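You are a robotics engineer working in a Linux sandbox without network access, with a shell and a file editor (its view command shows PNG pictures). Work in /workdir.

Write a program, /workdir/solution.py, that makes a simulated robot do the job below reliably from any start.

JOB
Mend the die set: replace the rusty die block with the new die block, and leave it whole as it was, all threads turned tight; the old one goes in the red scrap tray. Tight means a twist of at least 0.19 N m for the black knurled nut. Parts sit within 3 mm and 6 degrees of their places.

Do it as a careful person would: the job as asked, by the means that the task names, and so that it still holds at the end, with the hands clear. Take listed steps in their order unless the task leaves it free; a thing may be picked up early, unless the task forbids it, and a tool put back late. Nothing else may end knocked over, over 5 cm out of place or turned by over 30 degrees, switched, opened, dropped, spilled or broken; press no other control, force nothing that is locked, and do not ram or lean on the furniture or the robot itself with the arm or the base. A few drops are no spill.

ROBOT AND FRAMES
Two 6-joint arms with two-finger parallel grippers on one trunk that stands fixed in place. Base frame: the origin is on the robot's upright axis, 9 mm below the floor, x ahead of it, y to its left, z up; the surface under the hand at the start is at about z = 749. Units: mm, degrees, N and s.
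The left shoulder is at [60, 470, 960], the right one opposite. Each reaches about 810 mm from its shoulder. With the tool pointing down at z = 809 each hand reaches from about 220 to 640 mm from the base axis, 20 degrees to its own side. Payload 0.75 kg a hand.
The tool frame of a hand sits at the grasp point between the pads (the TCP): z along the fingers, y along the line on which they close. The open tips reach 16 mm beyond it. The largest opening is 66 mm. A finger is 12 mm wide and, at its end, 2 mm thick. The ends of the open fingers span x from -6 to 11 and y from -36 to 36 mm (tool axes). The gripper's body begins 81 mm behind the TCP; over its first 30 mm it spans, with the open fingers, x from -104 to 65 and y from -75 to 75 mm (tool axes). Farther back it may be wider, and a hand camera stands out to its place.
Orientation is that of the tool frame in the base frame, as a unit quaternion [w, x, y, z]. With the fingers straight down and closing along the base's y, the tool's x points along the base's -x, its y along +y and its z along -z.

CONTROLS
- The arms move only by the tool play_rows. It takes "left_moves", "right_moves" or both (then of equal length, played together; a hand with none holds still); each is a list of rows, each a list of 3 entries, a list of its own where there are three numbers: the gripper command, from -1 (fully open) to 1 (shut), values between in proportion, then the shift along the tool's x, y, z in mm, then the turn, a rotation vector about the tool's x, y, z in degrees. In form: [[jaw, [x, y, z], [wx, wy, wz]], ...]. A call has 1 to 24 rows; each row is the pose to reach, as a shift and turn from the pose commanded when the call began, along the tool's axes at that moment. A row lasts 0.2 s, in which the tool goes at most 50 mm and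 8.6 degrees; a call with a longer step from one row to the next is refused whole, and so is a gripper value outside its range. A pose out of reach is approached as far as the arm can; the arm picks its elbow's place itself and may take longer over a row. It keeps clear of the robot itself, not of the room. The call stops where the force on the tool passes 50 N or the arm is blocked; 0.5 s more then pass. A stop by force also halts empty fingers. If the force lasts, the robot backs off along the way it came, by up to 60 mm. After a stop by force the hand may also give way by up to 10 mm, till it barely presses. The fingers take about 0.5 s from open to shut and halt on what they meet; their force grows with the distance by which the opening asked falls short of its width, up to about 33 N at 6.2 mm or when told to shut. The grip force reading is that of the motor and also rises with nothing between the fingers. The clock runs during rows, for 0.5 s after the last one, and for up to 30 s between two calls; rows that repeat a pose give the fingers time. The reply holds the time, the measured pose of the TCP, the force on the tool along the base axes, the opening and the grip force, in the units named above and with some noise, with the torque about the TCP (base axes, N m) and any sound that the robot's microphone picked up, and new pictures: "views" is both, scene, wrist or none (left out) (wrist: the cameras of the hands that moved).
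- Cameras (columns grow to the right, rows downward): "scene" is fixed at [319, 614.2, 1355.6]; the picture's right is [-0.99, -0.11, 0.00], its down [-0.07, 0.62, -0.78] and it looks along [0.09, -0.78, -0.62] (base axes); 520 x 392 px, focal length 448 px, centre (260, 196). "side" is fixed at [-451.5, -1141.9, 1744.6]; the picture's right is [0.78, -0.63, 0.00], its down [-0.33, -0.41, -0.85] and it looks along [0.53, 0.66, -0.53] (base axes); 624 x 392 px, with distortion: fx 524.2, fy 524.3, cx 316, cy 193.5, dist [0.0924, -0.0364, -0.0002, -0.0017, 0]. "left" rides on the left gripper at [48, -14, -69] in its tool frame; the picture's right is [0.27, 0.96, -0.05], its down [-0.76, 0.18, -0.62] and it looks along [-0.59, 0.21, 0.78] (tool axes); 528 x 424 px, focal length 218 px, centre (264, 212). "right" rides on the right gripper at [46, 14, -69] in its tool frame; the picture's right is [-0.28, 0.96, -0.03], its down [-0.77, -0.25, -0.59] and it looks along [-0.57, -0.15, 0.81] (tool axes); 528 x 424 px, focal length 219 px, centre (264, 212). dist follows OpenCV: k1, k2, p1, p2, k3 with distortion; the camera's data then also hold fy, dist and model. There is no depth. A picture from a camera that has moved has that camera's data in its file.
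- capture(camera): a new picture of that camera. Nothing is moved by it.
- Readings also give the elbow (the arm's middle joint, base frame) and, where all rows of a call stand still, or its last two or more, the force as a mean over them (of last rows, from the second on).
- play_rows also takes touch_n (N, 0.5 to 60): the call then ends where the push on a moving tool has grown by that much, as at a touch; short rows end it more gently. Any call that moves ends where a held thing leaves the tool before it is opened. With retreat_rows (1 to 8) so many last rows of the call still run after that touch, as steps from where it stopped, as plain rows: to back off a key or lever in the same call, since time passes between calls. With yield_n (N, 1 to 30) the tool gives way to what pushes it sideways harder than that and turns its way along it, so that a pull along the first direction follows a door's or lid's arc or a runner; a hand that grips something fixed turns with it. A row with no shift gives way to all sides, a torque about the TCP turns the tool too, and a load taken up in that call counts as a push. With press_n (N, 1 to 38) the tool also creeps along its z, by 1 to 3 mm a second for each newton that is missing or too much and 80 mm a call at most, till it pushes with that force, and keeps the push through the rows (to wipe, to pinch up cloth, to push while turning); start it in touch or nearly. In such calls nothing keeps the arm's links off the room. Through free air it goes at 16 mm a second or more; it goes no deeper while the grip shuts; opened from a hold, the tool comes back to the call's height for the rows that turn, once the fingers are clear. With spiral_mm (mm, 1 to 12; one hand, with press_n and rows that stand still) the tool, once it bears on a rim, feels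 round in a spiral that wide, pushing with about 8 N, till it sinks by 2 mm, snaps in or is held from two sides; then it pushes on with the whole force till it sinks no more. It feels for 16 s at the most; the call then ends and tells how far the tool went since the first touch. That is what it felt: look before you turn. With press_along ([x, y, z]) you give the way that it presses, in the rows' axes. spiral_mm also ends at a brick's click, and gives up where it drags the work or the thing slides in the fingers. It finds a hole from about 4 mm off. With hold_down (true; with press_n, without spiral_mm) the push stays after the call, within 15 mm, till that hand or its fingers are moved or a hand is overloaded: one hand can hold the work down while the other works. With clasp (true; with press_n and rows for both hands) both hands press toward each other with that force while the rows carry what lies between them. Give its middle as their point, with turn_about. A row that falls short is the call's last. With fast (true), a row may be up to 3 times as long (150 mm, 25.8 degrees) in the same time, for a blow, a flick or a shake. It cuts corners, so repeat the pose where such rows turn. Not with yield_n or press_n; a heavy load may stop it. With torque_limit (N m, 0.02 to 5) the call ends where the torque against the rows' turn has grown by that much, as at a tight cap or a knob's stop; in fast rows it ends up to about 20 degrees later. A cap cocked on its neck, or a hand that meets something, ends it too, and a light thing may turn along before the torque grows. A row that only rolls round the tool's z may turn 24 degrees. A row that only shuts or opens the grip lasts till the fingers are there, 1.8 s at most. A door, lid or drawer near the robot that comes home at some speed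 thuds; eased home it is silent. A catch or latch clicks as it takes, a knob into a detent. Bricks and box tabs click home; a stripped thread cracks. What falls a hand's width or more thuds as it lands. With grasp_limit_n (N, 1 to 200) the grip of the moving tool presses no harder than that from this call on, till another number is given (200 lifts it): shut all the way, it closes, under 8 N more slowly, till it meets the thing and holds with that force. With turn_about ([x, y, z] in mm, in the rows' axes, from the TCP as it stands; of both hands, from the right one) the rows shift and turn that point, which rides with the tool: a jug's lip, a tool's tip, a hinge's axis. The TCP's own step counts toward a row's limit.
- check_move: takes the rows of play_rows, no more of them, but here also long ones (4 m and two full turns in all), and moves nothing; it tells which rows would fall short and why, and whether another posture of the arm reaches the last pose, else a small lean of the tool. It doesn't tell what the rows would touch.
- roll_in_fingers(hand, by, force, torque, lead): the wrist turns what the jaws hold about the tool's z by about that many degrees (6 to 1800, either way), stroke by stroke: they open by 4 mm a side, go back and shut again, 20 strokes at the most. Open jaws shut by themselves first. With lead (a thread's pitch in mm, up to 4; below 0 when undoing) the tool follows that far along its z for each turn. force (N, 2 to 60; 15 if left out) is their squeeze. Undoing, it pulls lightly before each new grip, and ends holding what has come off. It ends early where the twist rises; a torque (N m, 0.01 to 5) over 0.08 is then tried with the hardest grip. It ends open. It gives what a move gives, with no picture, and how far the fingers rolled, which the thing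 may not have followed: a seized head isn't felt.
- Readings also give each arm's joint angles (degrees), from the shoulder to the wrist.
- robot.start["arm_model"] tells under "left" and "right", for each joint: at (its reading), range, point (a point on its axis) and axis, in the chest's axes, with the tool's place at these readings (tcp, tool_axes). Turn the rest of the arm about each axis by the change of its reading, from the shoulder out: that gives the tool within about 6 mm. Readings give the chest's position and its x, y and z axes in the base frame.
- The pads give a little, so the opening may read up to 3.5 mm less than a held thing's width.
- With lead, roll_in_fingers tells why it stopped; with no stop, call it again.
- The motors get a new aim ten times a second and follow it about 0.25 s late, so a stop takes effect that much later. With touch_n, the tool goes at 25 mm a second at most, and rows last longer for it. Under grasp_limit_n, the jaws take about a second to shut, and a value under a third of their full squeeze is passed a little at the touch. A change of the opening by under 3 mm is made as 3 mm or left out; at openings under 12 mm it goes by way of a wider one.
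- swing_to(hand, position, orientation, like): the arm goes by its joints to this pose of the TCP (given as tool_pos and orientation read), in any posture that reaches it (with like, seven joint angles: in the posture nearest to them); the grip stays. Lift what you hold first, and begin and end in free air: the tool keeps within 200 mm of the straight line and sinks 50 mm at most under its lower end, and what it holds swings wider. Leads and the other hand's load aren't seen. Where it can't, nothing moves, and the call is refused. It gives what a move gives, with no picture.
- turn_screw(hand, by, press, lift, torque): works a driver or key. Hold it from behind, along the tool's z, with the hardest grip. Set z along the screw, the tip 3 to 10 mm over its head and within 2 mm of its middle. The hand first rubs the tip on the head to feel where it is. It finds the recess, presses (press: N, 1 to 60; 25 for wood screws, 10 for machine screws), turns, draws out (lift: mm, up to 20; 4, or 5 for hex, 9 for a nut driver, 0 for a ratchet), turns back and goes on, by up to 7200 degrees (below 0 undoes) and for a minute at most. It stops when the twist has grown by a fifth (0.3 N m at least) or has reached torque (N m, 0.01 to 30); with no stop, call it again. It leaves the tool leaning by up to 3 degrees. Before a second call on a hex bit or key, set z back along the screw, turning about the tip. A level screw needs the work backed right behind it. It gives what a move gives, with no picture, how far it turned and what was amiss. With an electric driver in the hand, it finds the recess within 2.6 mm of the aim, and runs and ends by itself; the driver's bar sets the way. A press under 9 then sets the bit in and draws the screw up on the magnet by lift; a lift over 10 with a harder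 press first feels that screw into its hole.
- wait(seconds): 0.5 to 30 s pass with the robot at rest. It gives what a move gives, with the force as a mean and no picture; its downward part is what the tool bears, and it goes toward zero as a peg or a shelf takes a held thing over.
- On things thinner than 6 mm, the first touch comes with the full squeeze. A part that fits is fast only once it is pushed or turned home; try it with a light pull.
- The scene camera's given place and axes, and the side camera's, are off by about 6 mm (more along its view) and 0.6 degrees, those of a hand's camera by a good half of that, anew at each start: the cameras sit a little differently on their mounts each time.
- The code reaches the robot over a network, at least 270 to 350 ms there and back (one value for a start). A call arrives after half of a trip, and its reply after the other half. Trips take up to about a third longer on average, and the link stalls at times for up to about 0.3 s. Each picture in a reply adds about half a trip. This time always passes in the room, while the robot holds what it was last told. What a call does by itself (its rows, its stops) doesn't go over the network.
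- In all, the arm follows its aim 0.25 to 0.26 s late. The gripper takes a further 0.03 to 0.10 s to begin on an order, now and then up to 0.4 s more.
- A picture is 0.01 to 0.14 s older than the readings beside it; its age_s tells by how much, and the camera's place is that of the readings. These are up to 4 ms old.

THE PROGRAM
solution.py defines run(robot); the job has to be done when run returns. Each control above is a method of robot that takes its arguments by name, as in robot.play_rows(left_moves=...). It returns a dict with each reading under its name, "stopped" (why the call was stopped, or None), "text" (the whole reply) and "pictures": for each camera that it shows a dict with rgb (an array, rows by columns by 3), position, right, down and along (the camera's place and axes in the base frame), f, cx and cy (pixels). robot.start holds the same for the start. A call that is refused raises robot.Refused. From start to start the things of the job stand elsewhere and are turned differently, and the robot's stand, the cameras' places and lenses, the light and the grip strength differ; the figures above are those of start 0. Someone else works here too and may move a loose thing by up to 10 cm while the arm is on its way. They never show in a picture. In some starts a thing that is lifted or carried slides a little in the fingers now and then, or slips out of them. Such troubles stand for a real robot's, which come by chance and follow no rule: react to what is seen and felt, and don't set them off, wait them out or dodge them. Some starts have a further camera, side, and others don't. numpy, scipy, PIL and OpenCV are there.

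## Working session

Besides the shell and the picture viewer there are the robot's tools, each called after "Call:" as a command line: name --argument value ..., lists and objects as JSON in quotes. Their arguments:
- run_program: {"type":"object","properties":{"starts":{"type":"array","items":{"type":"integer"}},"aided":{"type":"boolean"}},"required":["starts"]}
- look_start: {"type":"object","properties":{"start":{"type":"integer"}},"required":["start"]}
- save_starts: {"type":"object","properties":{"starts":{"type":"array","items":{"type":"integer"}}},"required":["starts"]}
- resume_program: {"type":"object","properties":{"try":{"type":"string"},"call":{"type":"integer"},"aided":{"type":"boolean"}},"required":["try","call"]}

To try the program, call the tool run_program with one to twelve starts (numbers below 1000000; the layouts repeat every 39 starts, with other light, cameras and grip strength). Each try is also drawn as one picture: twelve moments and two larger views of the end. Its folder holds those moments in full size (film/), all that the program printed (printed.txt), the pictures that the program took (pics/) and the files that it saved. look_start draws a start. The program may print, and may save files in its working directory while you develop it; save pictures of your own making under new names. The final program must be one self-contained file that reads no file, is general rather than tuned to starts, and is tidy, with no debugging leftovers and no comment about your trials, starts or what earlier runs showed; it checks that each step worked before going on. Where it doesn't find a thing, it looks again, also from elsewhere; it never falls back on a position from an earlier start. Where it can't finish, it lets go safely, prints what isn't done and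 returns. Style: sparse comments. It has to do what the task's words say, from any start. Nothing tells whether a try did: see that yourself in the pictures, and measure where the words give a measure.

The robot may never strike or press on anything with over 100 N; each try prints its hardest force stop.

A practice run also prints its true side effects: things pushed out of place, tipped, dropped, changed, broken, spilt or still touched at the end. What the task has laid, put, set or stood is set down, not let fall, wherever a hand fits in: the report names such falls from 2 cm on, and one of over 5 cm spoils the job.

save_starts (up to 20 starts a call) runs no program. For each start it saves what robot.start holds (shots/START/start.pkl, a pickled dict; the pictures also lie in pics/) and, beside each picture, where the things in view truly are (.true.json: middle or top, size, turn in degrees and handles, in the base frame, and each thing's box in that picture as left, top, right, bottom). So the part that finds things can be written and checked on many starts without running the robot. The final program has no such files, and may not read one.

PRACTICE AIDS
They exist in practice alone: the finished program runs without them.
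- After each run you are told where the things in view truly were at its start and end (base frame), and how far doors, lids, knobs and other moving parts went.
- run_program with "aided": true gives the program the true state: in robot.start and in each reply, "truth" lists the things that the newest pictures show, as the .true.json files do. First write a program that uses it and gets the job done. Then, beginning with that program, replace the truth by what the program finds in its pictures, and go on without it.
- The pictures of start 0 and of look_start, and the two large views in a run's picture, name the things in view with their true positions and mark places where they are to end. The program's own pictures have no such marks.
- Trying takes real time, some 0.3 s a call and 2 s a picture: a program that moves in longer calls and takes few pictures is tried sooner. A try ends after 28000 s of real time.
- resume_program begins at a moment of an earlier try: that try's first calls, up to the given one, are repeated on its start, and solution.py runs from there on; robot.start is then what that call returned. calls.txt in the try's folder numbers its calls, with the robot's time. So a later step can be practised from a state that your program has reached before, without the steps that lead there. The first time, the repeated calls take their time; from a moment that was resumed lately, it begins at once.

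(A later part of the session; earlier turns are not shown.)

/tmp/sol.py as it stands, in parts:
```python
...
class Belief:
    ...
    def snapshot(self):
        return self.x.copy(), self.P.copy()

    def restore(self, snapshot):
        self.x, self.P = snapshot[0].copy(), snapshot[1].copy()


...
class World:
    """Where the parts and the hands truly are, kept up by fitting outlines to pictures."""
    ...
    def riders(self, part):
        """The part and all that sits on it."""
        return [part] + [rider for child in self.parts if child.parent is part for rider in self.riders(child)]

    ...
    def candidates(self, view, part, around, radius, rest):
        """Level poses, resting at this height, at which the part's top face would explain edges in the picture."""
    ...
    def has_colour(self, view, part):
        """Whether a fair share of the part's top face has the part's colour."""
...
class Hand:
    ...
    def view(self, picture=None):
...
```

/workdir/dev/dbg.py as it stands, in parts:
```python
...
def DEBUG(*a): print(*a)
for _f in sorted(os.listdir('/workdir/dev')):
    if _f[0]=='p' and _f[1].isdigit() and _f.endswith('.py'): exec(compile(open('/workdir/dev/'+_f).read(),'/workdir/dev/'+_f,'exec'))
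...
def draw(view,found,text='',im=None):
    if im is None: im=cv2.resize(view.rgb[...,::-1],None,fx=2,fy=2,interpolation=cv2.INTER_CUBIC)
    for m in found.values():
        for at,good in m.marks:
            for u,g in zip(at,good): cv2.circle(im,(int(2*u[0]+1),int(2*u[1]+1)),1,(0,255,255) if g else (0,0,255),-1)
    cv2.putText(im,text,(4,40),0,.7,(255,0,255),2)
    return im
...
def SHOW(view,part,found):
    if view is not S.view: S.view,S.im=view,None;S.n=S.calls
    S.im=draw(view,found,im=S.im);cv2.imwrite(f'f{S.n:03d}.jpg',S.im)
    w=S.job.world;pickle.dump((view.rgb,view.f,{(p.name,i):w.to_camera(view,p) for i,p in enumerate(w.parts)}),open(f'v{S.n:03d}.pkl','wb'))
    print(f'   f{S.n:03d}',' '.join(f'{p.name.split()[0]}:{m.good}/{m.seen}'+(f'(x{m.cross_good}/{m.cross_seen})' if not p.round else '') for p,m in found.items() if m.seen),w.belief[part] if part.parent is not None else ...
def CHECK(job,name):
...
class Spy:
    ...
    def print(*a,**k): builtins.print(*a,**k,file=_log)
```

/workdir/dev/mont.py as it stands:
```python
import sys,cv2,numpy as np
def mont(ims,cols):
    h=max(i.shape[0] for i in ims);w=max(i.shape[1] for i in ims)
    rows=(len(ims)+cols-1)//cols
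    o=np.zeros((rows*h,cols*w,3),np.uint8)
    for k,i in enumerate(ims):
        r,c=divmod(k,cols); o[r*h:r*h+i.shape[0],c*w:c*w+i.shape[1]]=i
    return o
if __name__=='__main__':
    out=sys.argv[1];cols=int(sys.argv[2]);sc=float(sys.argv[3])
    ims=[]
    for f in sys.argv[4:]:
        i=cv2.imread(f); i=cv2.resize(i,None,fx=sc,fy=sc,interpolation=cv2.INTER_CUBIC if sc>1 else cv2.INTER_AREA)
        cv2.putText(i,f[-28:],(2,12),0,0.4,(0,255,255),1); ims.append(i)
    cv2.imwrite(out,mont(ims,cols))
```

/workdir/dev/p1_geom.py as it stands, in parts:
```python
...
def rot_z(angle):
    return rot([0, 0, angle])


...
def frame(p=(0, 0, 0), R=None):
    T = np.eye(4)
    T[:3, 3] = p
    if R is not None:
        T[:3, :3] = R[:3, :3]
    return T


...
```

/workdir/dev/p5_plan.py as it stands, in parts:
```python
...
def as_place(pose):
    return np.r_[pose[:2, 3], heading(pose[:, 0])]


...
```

View /tmp/m.png

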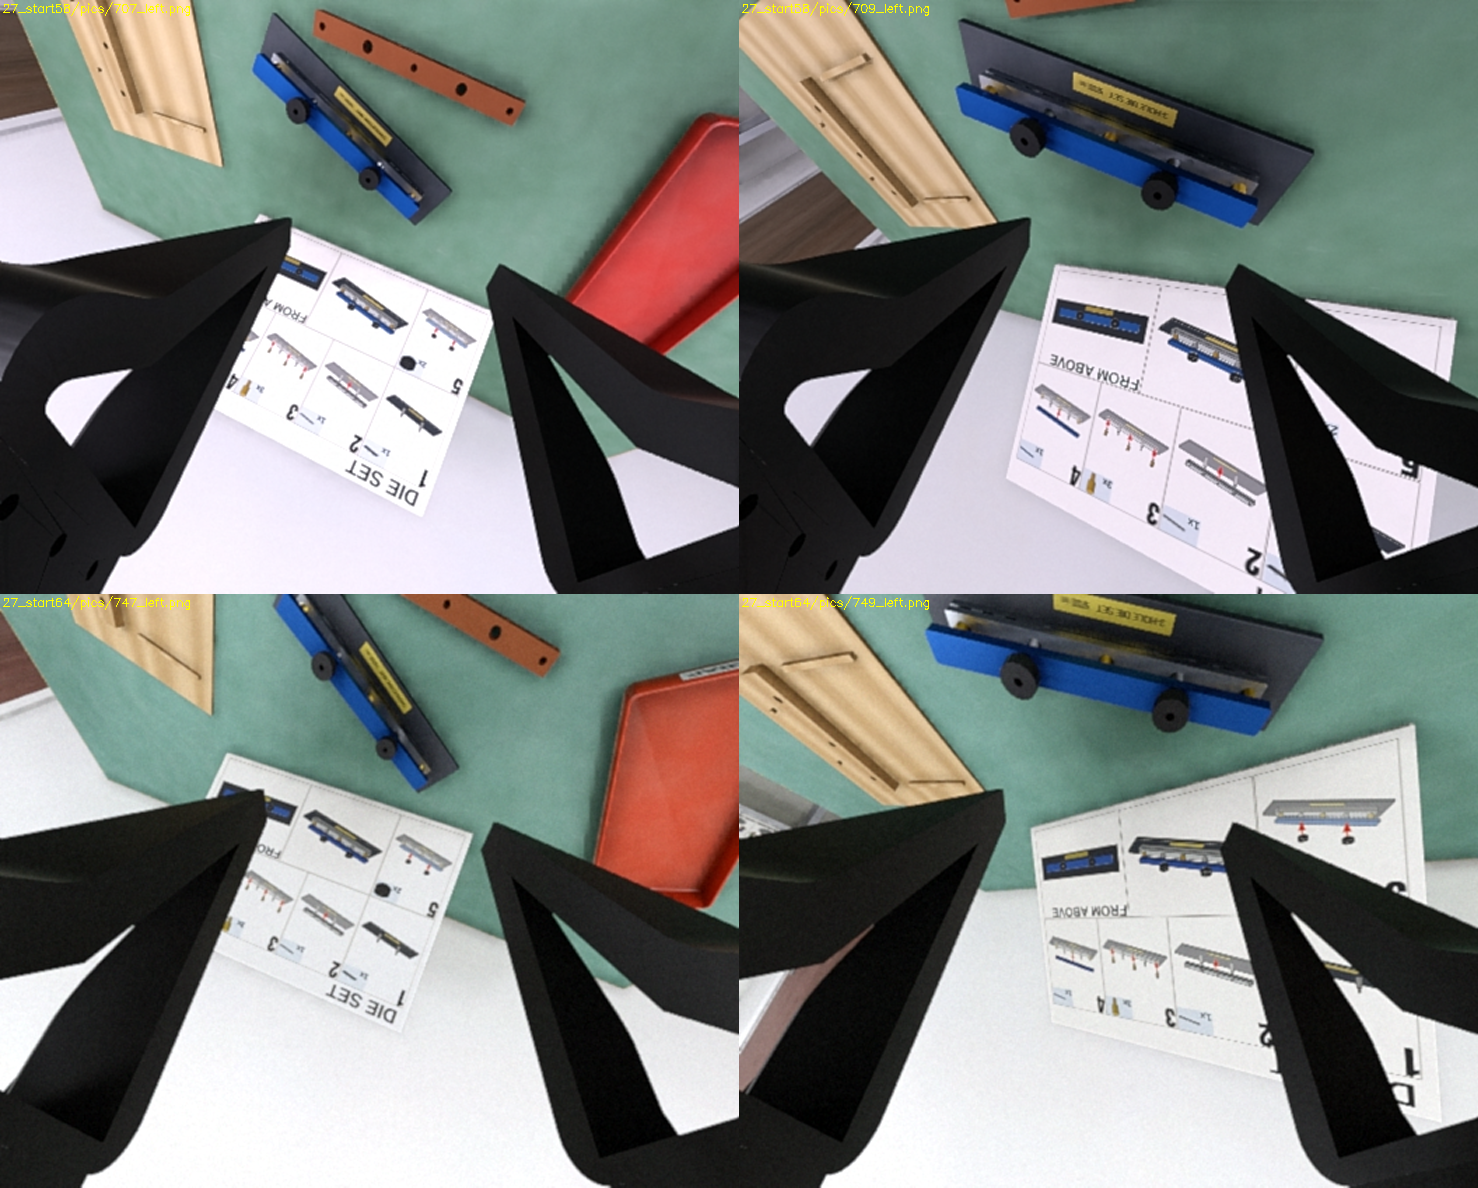

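```bash
cd /workdir && cat runs/027_start58/pics/707_left.json; echo; cat > dev/t_find.py <<'E'
# t_find.py run checkpoint part pic...   replays World.find on saved pictures
import sys;sys.path.insert(0,'/workdir/dev')
from dbg import *
import json,time
def load(run,name,job):
    p=json.load(open(f'/workdir/runs/{run}/pics/{name}.json'));p['rgb']=cv2.imread(f'/workdir/runs/{run}/pics/{name}.png')[...,::-1].copy()
    h=getattr(job,name.split('_')[1]);return h.view(p)
if __name__=='__main__':
    run,ck,pn=sys.argv[1:4];ims=[]
    for name in sys.argv[4:]:
        job,_=pickle.load(open(f'/workdir/runs/{run}/ck_{ck}.pkl','rb'));w=job.world;part=getattr(job,pn)
        v=load(run,name,job);known=w.pose(part);print(name,as_place(known))
        for pose in w.candidates(v,part,known[:3,3],130,0):
            for flip in(0,180):
                b=w.belief.snapshot();w.put(part,None,pose@frame(R=rot_z(flip)),[20,20,.1,.1,.1,4]);c=w.has_colour(v,part)
                f=w.fit(v,w.riders(part),14)
                print('  ',as_place(pose),flip,c,as_place(w.pose(part)),' '.join(f'{p.name.split()[0]}:{m.good}/{m.seen}' for p,m in f.items() if m.seen),w.belief[v.hand.errors[0]])
                if len(ims)<2*(sys.argv[4:].index(name)+1): ims.append(draw(v,f)[:460])
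                w.belief.restore(b)
    cv2.imwrite('/tmp/m.png',np.vstack([np.hstack(ims[i:i+2]) for i in range(0,len(ims),2)]))
E
python dev/t_find.py 027_start64 screw_nuts_on sole 747_left 749_left; cp /tmp/m.png /tmp/m2.png; python dev/t_find.py 027_start58 screw_nuts_on sole 707_left 709_left; python dev/mont.py /tmp/m.png 1 0.8 /tmp/m.png /tmp/m2.png
```

```text
{"position": [265.6, -21.6, 1127.2], "right": [-0.1614, 0.8991, -0.4069], "down": [0.6441, 0.4083, 0.6468], "along": [0.7477, -0.1577, -0.6451], "f": 224.6, "cx": 264.0, "cy": 212.0, "age_s": 0.122}
747_left [ 430.86 -151.58 -132.9 ]
   [ 425.86 -131.58 -128.  ] 0 True [ 441.13 -142.41 -128.98] die:83/132 new:68/73 punch:7/7 punch:1/6 punch:2/6 retainer:111/122 nut:58/67 nut:60/67 [-0.28  0.33  0.01  1.14 -1.75  0.16]
   [ 425.86 -131.58 -128.  ] 180 True [ 438.8  -138.61   50.91] die:29/77 new:64/71 punch:5/8 punch:0/7 punch:6/6 retainer:110/122 nut:61/67 nut:59/67 [-0.27  0.09 -0.05  1.08 -1.    0.18]
   [ 395.86 -169.08 -128.  ] 0 True [ 389.2  -182.17 -126.63] die:46/114 new:49/53 punch:3/5 punch:0/4 retainer:55/91 nut:9/67 nut:11/57 [ 0.49  0.28  0.1  -1.99 -0.79 -0.68]
   [ 395.86 -169.08 -128.  ] 180 True [ 404.16 -173.3    50.88] die:37/63 new:47/57 punch:1/6 punch:2/5 retainer:57/91 nut:10/59 nut:11/67 [-0.17 -0.51 -0.28  1.03  0.36  0.26]
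   [ 455.86  -94.08 -130.  ] 0 True [ 452.44  -88.76 -129.27] die:41/150 new:47/65 punch:0/3 punch:3/3 punch:2/3 retainer:62/127 nut:17/67 nut:9/67 [-0.09  0.16  0.17  0.03  0.48  0.4 ]
   [ 455.86  -94.08 -130.  ] 180 True [468.02 -99.49  50.43] die:49/100 new:49/75 punch:0/6 punch:2/6 punch:0/5 retainer:65/128 nut:10/67 nut:19/67 [-0.39 -0.48 -0.32  0.49 -0.13  0.54]
   [ 363.36 -211.58 -128.  ] 0 False [ 363.06 -216.12 -127.8 ] die:38/72 new:30/37 punch:0/5 punch:2/6 retainer:51/71 nut:49/67 [ 0.1   1.49  0.64 -0.76 -2.53 -0.15]
   [ 363.36 -211.58 -128.  ] 180 False [ 360.75 -223.07   52.92] die:20/52 new:30/38 punch:6/6 punch:0/5 retainer:56/72 nut:57/67 [ 0.29  0.99  0.39 -1.78 -2.04 -0.38]
   [320.86 -66.58  80.  ] 0 False [277.07 -55.52  81.56] die:46/106 retainer:9/44 nut:4/35 [ 1.35  1.34  1.14 -5.01  1.71 -2.18]
   [320.86 -66.58  80.  ] 180 False [ 290.98  -68.23 -100.65] die:38/55 retainer:17/34 nut:4/14 [ 1.28  1.15  0.96 -2.62  1.02 -1.84]
   [463.36 -51.58  52.  ] 0 True [443.77 -63.34  54.26] die:50/146 new:16/64 retainer:9/127 nut:12/67 nut:0/67 [ 0.87 -0.39 -0.28 -3.72  0.04 -1.25]
   [463.36 -51.58  52.  ] 180 True [ 474.49  -69.33 -127.33] die:43/151 new:16/65 punch:0/3 punch:0/3 punch:3/3 retainer:2/127 nut:0/67 nut:26/67 [ 0.04 -0.51 -0.45 -0.6  -0.99 -0.48]
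   [ 533.36 -246.58  -90.  ] 0 True [ 513.75 -240.17  -89.09] die:17/159 new:0/81 punch:0/8 punch:0/7 punch:0/6 retainer:0/125 nut:27/67 nut:32/67 [ 0.72 -0.04  0.01 -2.25  0.64 -1.51]
   [ 533.36 -246.58  -90.  ] 180 True [ 508.72 -244.93   92.88] die:15/105 new:0/80 punch:0/6 punch:0/6 punch:0/7 retainer:0/126 nut:28/67 nut:29/67 [ 0.95 -0.47 -0.2  -3.72  1.15 -1.96]
   [508.36 -24.08  52.  ] 0 True [518.31 -16.11  50.33] die:12/78 new:22/60 punch:0/5 punch:0/4 retainer:27/112 nut:14/67 nut:12/67 [-0.45  0.28  0.25  1.4   0.28  0.38]
   [508.36 -24.08  52.  ] 180 True [ 524.87  -10.64 -130.65] die:50/132 new:23/57 punch:0/3 punch:0/3 retainer:29/111 nut:12/67 nut:14/67 [-0.77  0.6   0.46  2.97  0.17  0.8 ]
749_left [ 430.86 -151.58 -132.9 ]
   [ 410.86 -126.58   52.  ] 0 True [ 429.82 -133.2    50.82] die:8/12 new:10/40 punch:4/9 punch:0/9 retainer:20/114 nut:15/67 nut:17/67 [-0.54  0.57 -0.23  3.06 -3.36  0.74]
   [ 410.86 -126.58   52.  ] 180 True [ 420.05 -117.4  -128.97] die:12/14 new:11/42 punch:0/7 punch:1/7 retainer:18/115 nut:7/67 nut:16/67 [-0.54  0.01 -0.06  2.98 -0.29  1.04]
   [ 360.86 -189.08   50.  ] 0 True [ 349.98 -181.63   54.06] die:11/45 new:9/29 punch:5/6 punch:5/5 retainer:6/101 nut:20/61 nut:14/67 [-0.07  1.21  0.77 -0.82  0.06  0.65]
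   [ 360.86 -189.08   50.  ] 180 True [ 358.   -174.56 -128.58] die:5/18 new:13/31 punch:0/7 punch:5/7 retainer:7/97 nut:20/67 nut:12/58 [-0.33  1.11  0.67  1.42 -0.06  0.82]
   [ 435.86 -161.58 -128.  ] 0 True [ 434.62 -144.73 -129.55] die:63/144 new:8/91 punch:0/12 punch:0/11 punch:0/10 retainer:4/128 nut:7/67 nut:3/67 [-0.25  0.09  0.26  0.55  1.32 -0.06]
   [ 435.86 -161.58 -128.  ] 180 True [ 430.18 -163.68   53.23] die:42/78 new:60/93 punch:0/11 punch:0/11 punch:0/11 retainer:3/127 nut:7/67 nut:9/67 [ 0.19  0.46  0.04 -1.94 -1.32 -0.36]
   [458.36 -69.08  52.  ] 0 True [454.2  -86.14  52.3 ] die:1/34 new:8/64 punch:0/1 punch:0/7 punch:0/7 retainer:22/128 nut:8/67 nut:10/67 [ 0.64 -0.55 -0.47 -2.19 -0.76 -1.08]
   [458.36 -69.08  52.  ] 180 True [ 461.65  -78.85 -130.73] die:10/69 new:2/66 punch:0/7 punch:0/7 punch:1/1 retainer:14/125 nut:6/67 nut:7/67 [ 0.44 -0.26 -0.27 -0.26 -0.66 -1.16]
   [ 400.86 -209.08 -124.  ] 0 True [ 379.43 -211.33 -118.41] die:66/157 new:10/80 punch:0/9 punch:2/9 punch:1/7 retainer:10/121 nut:0/67 nut:6/67 [ 0.54  0.97  0.62 -4.22  0.09 -0.55]
   [ 400.86 -209.08 -124.  ] 180 True [ 371.84 -209.85   63.15] die:51/102 new:11/80 punch:0/7 punch:0/7 punch:0/7 retainer:8/124 nut:16/67 nut:0/67 [ 0.72  1.24  0.84 -5.45  0.44 -0.76]
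   [ 475.86 -111.58 -130.  ] 0 True [ 477.18 -102.97 -132.57] die:50/153 new:13/91 punch:6/12 punch:2/12 punch:1/10 retainer:3/128 nut:17/67 nut:0/67 [-0.05 -0.75 -0.08  0.01  2.27 -0.58]
   [ 475.86 -111.58 -130.  ] 180 True [ 479.71 -113.18   49.46] die:36/89 new:13/97 punch:0/13 punch:4/13 punch:0/12 retainer:3/128 nut:0/67 nut:10/67 [-0.06  0.83  0.12  0.08 -2.22 -0.1 ]
   [ 370.86 -146.58 -130.  ] 0 True [ 359.46 -140.1  -128.07] die:47/61 new:0/2 retainer:15/58 nut:7/57 nut:7/17 [ 0.17 -0.05  0.26 -1.22  1.69 -0.2 ]
   [ 370.86 -146.58 -130.  ] 180 True [ 361.85 -140.26   51.52] die:48/59 new:0/2 punch:0/1 retainer:16/58 nut:5/18 nut:10/58 [ 0.1   0.01  0.25 -0.78  1.43 -0.05]
   [ 528.36 -244.08  -90.  ] 0 True [ 541.77 -255.39  -94.46] die:14/148 new:1/128 punch:0/16 punch:0/15 punch:0/13 retainer:4/112 nut:27/67 nut:24/67 [ 0.16 -0.77 -0.46  0.41 -0.03 -1.04]
   [ 528.36 -244.08  -90.  ] 180 True [ 543.29 -271.     89.05] die:14/100 new:1/127 punch:0/14 punch:0/13 punch:0/16 retainer:3/123 nut:41/67 nut:30/67 [ 0.24 -1.02 -0.65 -1.82 -0.46 -1.12]
707_left [ 418.23 -160.76 -114.48]
   [ 433.23 -185.76 -116.  ] 0 True [ 419.55 -170.5  -115.19] die:86/154 new:71/78 punch:0/3 punch:4/5 punch:2/8 retainer:116/128 nut:62/67 nut:61/67 [ 0.16  0.29  0.36 -0.59  1.4  -0.1 ]
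   [ 433.23 -185.76 -116.  ] 180 True [ 422.94 -173.04   64.61] die:31/100 new:74/82 punch:0/10 punch:9/10 punch:2/7 retainer:113/128 nut:60/67 nut:63/67 [ 0.08  0.41  0.39 -0.29  0.9   0.02]
   [ 450.73 -105.76   66.  ] 0 True [ 489.2  -127.29   62.49] die:25/106 new:21/100 punch:8/12 punch:0/12 punch:0/10 retainer:21/128 nut:8/67 nut:24/67 [-0.64 -0.9  -0.66  2.73 -0.99 -0.14]
   [ 450.73 -105.76   66.  ] 180 True [ 476.68 -125.85 -115.03] die:22/160 new:27/85 punch:0/6 punch:0/7 punch:6/10 retainer:3/128 nut:21/67 nut:8/67 [-0.41 -0.96 -0.67  1.61 -0.63  0.17]
   [ 328.23 -120.76   84.  ] 0 False [ 319.   -145.14   85.5 ] die:59/157 new:0/51 retainer:1/107 nut:17/67 nut:16/67 [ 0.73 -0.56 -0.39 -3.58 -0.35 -1.  ]
   [ 328.23 -120.76   84.  ] 180 False [ 333.92 -143.66  -94.95] die:61/161 new:0/49 retainer:0/105 nut:17/67 nut:17/67 [ 0.09 -0.92 -0.69 -1.02 -0.66  0.17]
   [ 380.73 -258.26   64.  ] 0 True [ 388.16 -280.68   65.09] die:25/72 new:27/72 punch:0/10 punch:5/8 retainer:2/109 nut:0/67 nut:19/67 [ 0.02 -1.8  -1.02 -0.62  1.14  0.31]
   [ 380.73 -258.26   64.  ] 180 True [ 391.14 -262.73 -116.9 ] die:42/119 new:17/65 punch:5/6 punch:0/8 retainer:3/98 nut:20/67 nut:0/67 [-0.35 -0.49 -0.29  1.87  0.14  0.9 ]
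   [ 413.23 -230.76 -114.  ] 0 True [ 392.47 -247.44 -110.44] die:77/144 new:57/73 punch:0/3 punch:0/6 retainer:63/126 nut:7/67 nut:11/67 [ 1.13  0.85  0.43 -4.67 -1.18 -1.61]
   [ 413.23 -230.76 -114.  ] 180 True [ 391.8  -247.42   69.68] die:47/91 new:57/78 punch:0/8 punch:0/8 punch:0/5 retainer:62/127 nut:10/67 nut:6/67 [ 1.15  0.86  0.44 -4.89 -1.18 -1.69]
   [ 473.23 -160.76 -116.  ] 0 True [ 493.74 -171.92 -120.94] die:56/161 new:22/111 punch:2/11 punch:0/12 punch:3/13 retainer:6/128 nut:0/67 nut:0/67 [-0.09 -1.01 -0.55  1.8   0.56 -0.81]
   [ 473.23 -160.76 -116.  ] 180 True [ 474.04 -177.82   62.23] die:25/102 new:18/102 punch:6/11 punch:2/13 punch:3/11 retainer:3/128 nut:0/67 nut:0/67 [ 0.67 -0.79 -0.5  -1.8   0.01 -1.99]
   [ 420.73 -280.76 -112.  ] 0 True [ 434.97 -270.69 -114.39] die:72/143 new:11/109 punch:0/11 punch:1/10 punch:0/11 retainer:10/126 nut:3/67 nut:0/67 [-0.8   0.09  0.03  3.38 -0.13  1.54]
   [ 420.73 -280.76 -112.  ] 180 True [ 440.56 -270.73   67.05] die:43/93 new:22/114 punch:0/12 punch:2/13 punch:0/13 retainer:8/126 nut:0/67 nut:3/67 [-1.27 -0.13 -0.09  4.81 -0.06  3.01]
   [ 370.73 -140.76  -94.  ] 0 False [ 375.01 -133.54  -95.66] die:45/206 new:28/62 retainer:6/124 nut:0/67 nut:22/67 [-0.18 -1.05 -0.45  1.2   1.95  0.17]
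   [ 370.73 -140.76  -94.  ] 180 False [ 350.65 -138.31   86.46] die:99/183 new:7/61 retainer:6/122 nut:17/67 nut:0/67 [ 0.8   0.35  0.35 -2.93  0.83 -1.61]
709_left [ 418.23 -160.76 -114.48]
   [ 448.23 -105.76   66.  ] 0 True [ 430.95 -112.18   69.47] die:19/93 new:14/87 punch:7/12 punch:0/11 punch:0/9 retainer:27/127 nut:6/67 nut:21/67 [ 0.55 -0.99 -0.24 -3.63  2.34 -1.1 ]
   [ 448.23 -105.76   66.  ] 180 True [ 486.15 -126.36 -118.93] die:11/149 new:22/111 punch:0/14 punch:0/16 punch:6/16 retainer:45/127 nut:22/67 nut:11/67 [-0.5   0.91 -0.22  6.02 -5.02  0.22]
   [ 418.23 -170.76   64.  ] 0 True [ 415.56 -169.99   64.73] die:100/100 new:78/96 punch:8/13 punch:9/13 punch:11/12 retainer:108/127 nut:62/67 nut:64/67 [ 0.03  0.14  0.39 -0.72  1.5  -0.17]
   [ 418.23 -170.76   64.  ] 180 True [ 413.82 -168.13 -115.17] die:153/154 new:73/99 punch:11/11 punch:11/11 punch:11/11 retainer:111/127 nut:65/67 nut:61/67 [ 0.05  0.04  0.39 -0.86  1.93 -0.24]
   [ 398.23 -213.26   64.  ] 0 True [ 387.04 -196.5    64.65] die:23/80 new:19/93 punch:0/11 punch:5/12 punch:0/11 retainer:2/125 nut:22/67 nut:10/67 [ 0.08  0.16  0.37 -0.59  1.81 -0.34]
   [ 398.23 -213.26   64.  ] 180 True [ 399.43 -218.21 -115.6 ] die:26/151 new:13/100 punch:0/11 punch:0/11 punch:0/11 retainer:14/125 nut:8/67 nut:13/67 [ 0.02 -0.66 -0.05 -0.15  1.87  0.02]
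   [ 460.73 -173.26 -116.  ] 0 True [ 463.35 -187.9  -116.53] die:53/155 new:17/112 punch:1/15 punch:0/16 punch:9/16 retainer:2/129 nut:0/67 nut:0/67 [ 0.37 -0.66 -0.27 -1.54  0.5  -1.05]
   [ 460.73 -173.26 -116.  ] 180 True [ 463.52 -178.04   64.18] die:11/101 new:56/105 punch:10/16 punch:0/15 punch:0/15 retainer:0/128 nut:0/67 nut:0/67 [-0.01 -0.67 -0.3   0.55  0.63  0.22]
   [ 378.23 -253.26   64.  ] 0 True [ 386.38 -292.29   67.49] die:55/99 new:9/106 punch:0/11 punch:2/12 punch:0/11 retainer:20/124 nut:0/67 nut:17/67 [ 0.11 -1.11 -0.49 -2.41  0.42  0.29]
   [ 378.23 -253.26   64.  ] 180 True [ 378.16 -288.15 -111.89] die:55/147 new:10/103 punch:1/9 punch:6/9 punch:0/10 retainer:17/124 nut:13/67 nut:0/67 [ 0.39 -0.52 -0.15 -4.21  0.31 -0.59]
   [ 323.23 -245.76   64.  ] 0 False [ 326.84 -239.86   60.56] die:7/22 new:1/12 punch:0/7 retainer:12/51 nut:9/56 [ 0.06  0.47  0.15  1.81 -0.75 -0.3 ]
   [ 323.23 -245.76   64.  ] 180 False [ 327.83 -242.91 -119.13] die:7/22 new:1/12 punch:0/5 retainer:13/52 nut:12/59 [ 0.03  0.45  0.09  1.5  -1.08 -0.23]
   [ 440.73 -215.76 -114.  ] 0 True [ 453.99 -197.72 -119.44] die:66/156 new:9/115 punch:0/16 punch:4/16 punch:3/16 retainer:3/127 nut:0/67 nut:0/67 [-0.6   0.15  0.16  3.6   0.54  0.63]
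   [ 440.73 -215.76 -114.  ] 180 True [ 456.59 -182.68   57.24] die:27/101 new:58/111 punch:0/18 punch:0/17 punch:0/16 retainer:5/128 nut:8/67 nut:8/67 [-0.81 -0.06  0.04  6.17  1.01  1.1 ]
   [ 368.23 -153.26 -116.  ] 0 False [ 372.8  -158.66 -115.65] die:4/33 new:1/41 punch:0/3 punch:0/5 retainer:1/99 nut:11/67 nut:11/59 [-0.12  0.52  0.01  0.61 -1.87  0.44]
   [ 368.23 -153.26 -116.  ] 180 False [ 370.52 -159.39   64.79] die:54/79 new:2/42 punch:0/7 punch:0/5 retainer:3/98 nut:3/58 nut:10/67 [-0.05  0.33 -0.04 -0.03 -1.47  0.3 ]
```

View /tmp/m.png

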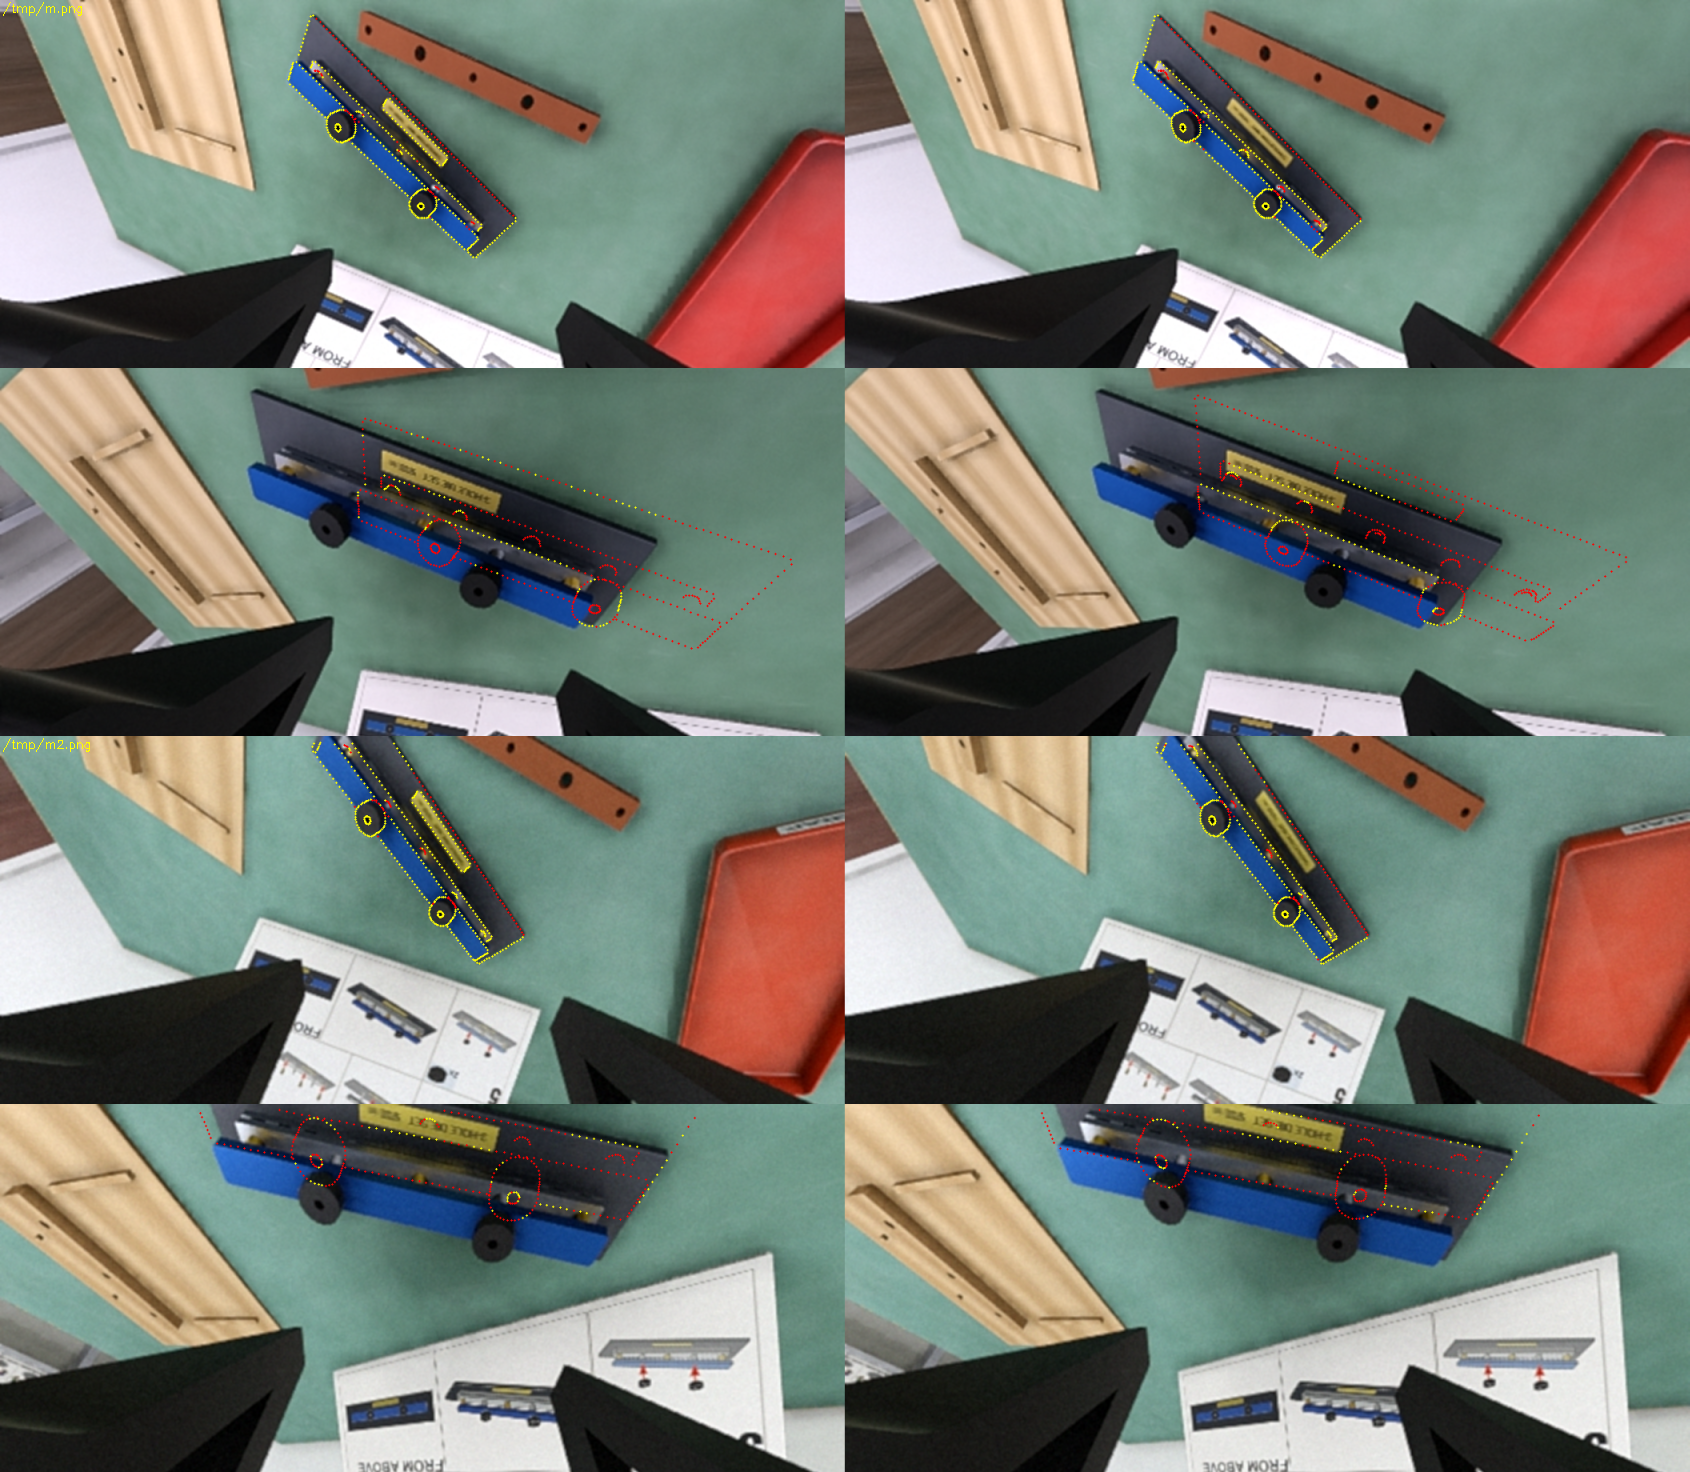

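```bash
cd /workdir && for s in 45 54 57; do echo "--- $s"; grep -B3 -A3 "^STOP" runs/027_start$s/log.txt | cut -c1-220; grep -B3 -A1 '!!' runs/027_start$s/trace.txt | cut -c1-290; done; grep -h "tight" runs/027*/log.txt | awk '{printf "%s ",$2} END{print ""}'
```

```text
--- 45
slide [147.9   -0.51   0.01  -0.03   0.01  -7.  ] {0: np.float64(147.89634151374491), -92: np.float64(159.1240059689448), 92: np.float64(136.66898132486486)}
   f774 die:141/141(x13/13) retainer:70/75(x10/10) nut:58/67 nut:12/13 
take retainer [ 0.73 -0.85 -1.49 -0.54  0.34 -0.07] 23.1
STOP 782 stopped in row 5 (right hand): the force on the tool passed its limit at 50 N (the reading [15.4 18.7  0.2] [-0.25  0.51  0.17]
slid [-10.85  17.44 -34.34  -2.19  15.48  -0.61] [ 31.04 -25.91  -0.46   0.57  -0.54  -2.48] [-28.5 -16.3  -9.3] 23.4
   f788 die:159/159(x22/22) retainer:71/76(x10/10) nut:57/67 nut:12/22 
slide [-30.73  25.64   0.03  -0.06   0.08   4.12] {0: np.float64(40.0186359864925), -92: np.float64(45.704552747092364), 92: np.float64(34.66337241482138)}
780 r n2 j-0.5 p [340.3 -54.2 795.3] q [ 53.9  37.2  87.3   7.2  48.4 -42.9] q-c [ 0.01  0.41  0.1  -0.02 -0.12  0.01] sag [0.   0.45 0.   0.   0.1  0.  ] g 49.7 0.2 F [-3.7, -5.1, -1.7] M [0.27, -0.15, -0.09] follow<aim<settle<take
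781 r n3 j1.0 p [341.4 -54.3 795.7] q [ 53.7  37.3  87.1   7.4  48.6 -43.4] q-c [-0.16  0.46 -0.08  0.18  0.04 -0.5 ] sag [0.   0.45 0.   0.   0.1  0.  ] g 23.1 33.1 F [4.0, 4.4, -0.3] M [-0.25, 0.63, 0.13] grip<take<slide_set<put_set_back
782 r n16 j1.0 p [348.8 -50.4 795. ] q [ 52.8  39.5  82.9   8.5  52.5 -44.7] q-c [ 10.97 -18.02  34.78   2.26 -15.55   0.35] sag [0.   0.45 0.   0.   0.1  0.  ] g 23.4 33.1 F [15.4, 18.7, 0.2] M [-0.25, 0.51, 0.17] follow<move<drag<slide_set
   !! stopped in row 5 (right hand): the force on the tool passed its limit at 50 N (the readings are from after the stop); the commanded pose is now the measured one | []
783 r n7 j1.0 p [520.6 -82.1 795.3] q [ 38.1  58.2  46.3   6.6  68.4 -46.8] q-c [ 1.22  0.61  3.23  0.33  0.34 -0.58] sag [0.   0.45 0.   0.   0.1  0.  ] g 23.4 33.1 F [-28.5, -16.3, -9.3] M [0.4, -0.3, 0.01] follow<drag<slide_set<put_set_back
--- 54
slide [20.93  3.89  0.1   0.03 -0.2  -6.35] {0: np.float64(21.29094619020056), -92: np.float64(29.873190767719006), 92: np.float64(14.891552501112944)}
   f677 die:159/159(x19/19) retainer:68/71(x10/10) nut:62/67 nut:51/58 
take retainer [ 0.11  0.35  1.37  0.41  0.25 -0.18] 20.3
STOP 684 stopped in row 4 (right hand): the force on the tool passed its limit at 50 N (the reading [11.5 16.6  2.1] [-0.38 -0.02 -0.03]
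slid [-0.91  2.01 -3.93 -1.71 -0.08  4.77] [ 5.73  3.71 -0.26  1.11  1.09 -3.89] [-17.4 -16.9  -3. ] 20.5
   f690 die:160/160(x19/19) retainer:73/75(x10/10) nut:59/67 nut:57/63 
slide [-2.18 -1.92 -0.01 -0.02  0.01  2.15] {0: np.float64(2.8999790468554094), -92: np.float64(5.071922990783181), 92: np.float64(3.8701745269030745)}
682 r n2 j-0.5 p [417.3  25.  790.4] q [ 52.8  50.9  63.7   6.   45.8 -15.6] q-c [ 0.03  0.4   0.09 -0.06  0.21  0.15] sag [0.   0.45 0.   0.   0.1  0.  ] g 50.2 0.1 F [-1.5, -2.2, -1.0] M [-0.12, 0.14, 0.03] follow<aim<settle<take
683 r n3 j1.0 p [417.   25.2 790.3] q [ 52.8  50.9  63.8   6.2  45.8 -15.7] q-c [ 0.03  0.39  0.16  0.14  0.15 -0.02] sag [0.   0.45 0.   0.   0.1  0.  ] g 20.3 33.3 F [-4.7, -5.2, -0.9] M [0.21, -0.16, 0.01] grip<take<slide_set<put_set_back
684 r n4 j1.0 p [418.6  28.6 788.7] q [ 53.1  52.8  59.9   4.9  49.2 -13. ] q-c [ 1.05 -2.7   4.34  1.82 -0.03 -4.92] sag [0.   0.45 0.   0.   0.1  0.  ] g 20.5 33.1 F [11.5, 16.6, 2.1] M [-0.38, -0.02, -0.03] follow<move<drag<slide_set
   !! stopped in row 4 (right hand): the force on the tool passed its limit at 50 N (the readings are from after the stop); the commanded pose is now the measured one | []
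685 r n4 j1.0 p [444.8  35.4 790. ] q [51.9 56.2 53.3  3.4 50.  -4.4] q-c [ 0.79  0.71  1.69  0.3   1.2  -1.06] sag [0.   0.45 0.   0.   0.1  0.  ] g 20.5 33.0 F [-17.4, -16.9, -3.0] M [-0.29, 0.04, 0.24] follow<drag<slide_set<put_set_back
--- 57
slide [19.35 57.6   0.01  0.01 -0.04  2.11] {0: np.float64(60.759168942976316), -92: np.float64(60.68650578858336), 92: np.float64(61.02043229273335)}
   f683 die:143/144(x22/22) retainer:73/79(x10/10) nut:64/67 nut:12/20 
take retainer [ 1.03 -0.53 -1.35 -0.18 -0.06  0.12] 22.5
STOP 691 stopped in row 4 (right hand): the force on the tool passed its limit at 50 N (the reading [17.2 23.6 -0.4] [-0.42  0.35  0.02]
slid [  1.69   8.68 -16.87   0.2    6.58  -0.29] [-3.77  9.82  0.23  0.22 -0.66  1.79] [-17.7 -33.3  -6.8] 22.5
   f697 die:162/162(x21/21) new:6/12(x0/0) retainer:65/79(x10/10) nut:64/67 nut:49/55 
slide [ 3.14 -9.2  -0.02 -0.06 -0.02 -1.83] {0: np.float64(9.722505855659808), -92: np.float64(11.569310497518048), 92: np.float64(8.508902705140965)}
689 r n2 j-0.5 p [349.5 -64.7 801.3] q [ 53.8  38.6  82.9   1.9  56.1 -18.4] q-c [-0.05  0.47  0.01 -0.01 -0.09  0.31] sag [0.   0.45 0.   0.   0.1  0.  ] g 49.9 0.0 F [-0.7, -1.3, -0.8] M [0.22, -0.03, -0.04] follow<aim<settle<take
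690 r n3 j1.0 p [350.2 -64.9 801.3] q [ 53.8  38.5  82.9   1.9  56.  -18.6] q-c [-0.12  0.45  0.05 -0.04 -0.18  0.1 ] sag [0.   0.45 0.   0.   0.1  0.  ] g 22.5 32.9 F [3.5, 4.0, 0.5] M [-0.25, 0.08, 0.03] grip<take<slide_set<put_set_back
691 r n8 j1.0 p [354.8 -57.2 800.9] q [ 53.9  41.1  78.1   1.7  59.8 -18.7] q-c [-1.79 -9.36 17.3  -0.17 -6.56  0.6 ] sag [0.   0.45 0.   0.   0.1  0.  ] g 22.7 32.7 F [17.2, 23.6, -0.4] M [-0.42, 0.35, 0.02] follow<move<drag<slide_set
   !! stopped in row 4 (right hand): the force on the tool passed its limit at 50 N (the readings are from after the stop); the commanded pose is now the measured one | []
692 r n4 j1.0 p [365.5   2.3 801.5] q [ 56.6  50.7  59.4   1.5  66.8 -19.6] q-c [-0.74  0.25  3.57 -0.52  0.39  0.02] sag [0.   0.45 0.   0.   0.1  0.  ] g 22.5 33.7 F [-17.7, -33.3, -6.8] M [0.51, -0.4, -0.01] follow<drag<slide_set<put_set_back
0.22 0.3 0.33 0.39 0.26 0.13 0.19 0.33 0.26 0.26 0.4 0.42 0.25 0.3 0.37 0.48 0.44 0.44 0.2 0.25 0.37 0.35 0.53 0.39 0.48 0.18 0.19 0.23 0.35 0.34 0.39 0.45 0.16 0.14 0.21 0.3 0.3 0.29 0.41 0.29 0.43 0.41 0.22 0.26 0.26 0.26 0.4 0.34 0.51 0.17 0.19 0.28 0.34 0.4 0.49 0.13 0.18 0.16 0.35 0.34 0.39 0.53 0.34 0.52 0.57 0.35 0.46 0.65 0.2 0.22 0.29 0.24 0.26 0.36 0.41 0.14 0.23 0.29 0.46 0.39 0.11 0.22 0.12 0.2 0.26 0.3 0.41 0.46 0.22 0.15 0.24 0.4 0.32 0.49 0.24 0.42 0.4 0.12 0.21 0.2 0.26 0.3 0.31 0.49 0.24 0.22 0.25 0.44 0.12 0.15 0.18 0.27 0.24 0.18 0.33 0.55 0.51 0.1 0.06 0.12 0.09 0.0 0.13 0.19 0.18 0.3 0.27 0.34 0.36 0.11 0.26 0.27 0.36 0.42 0.43 0.18 0.19 0.26 0.44 0.47 
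```

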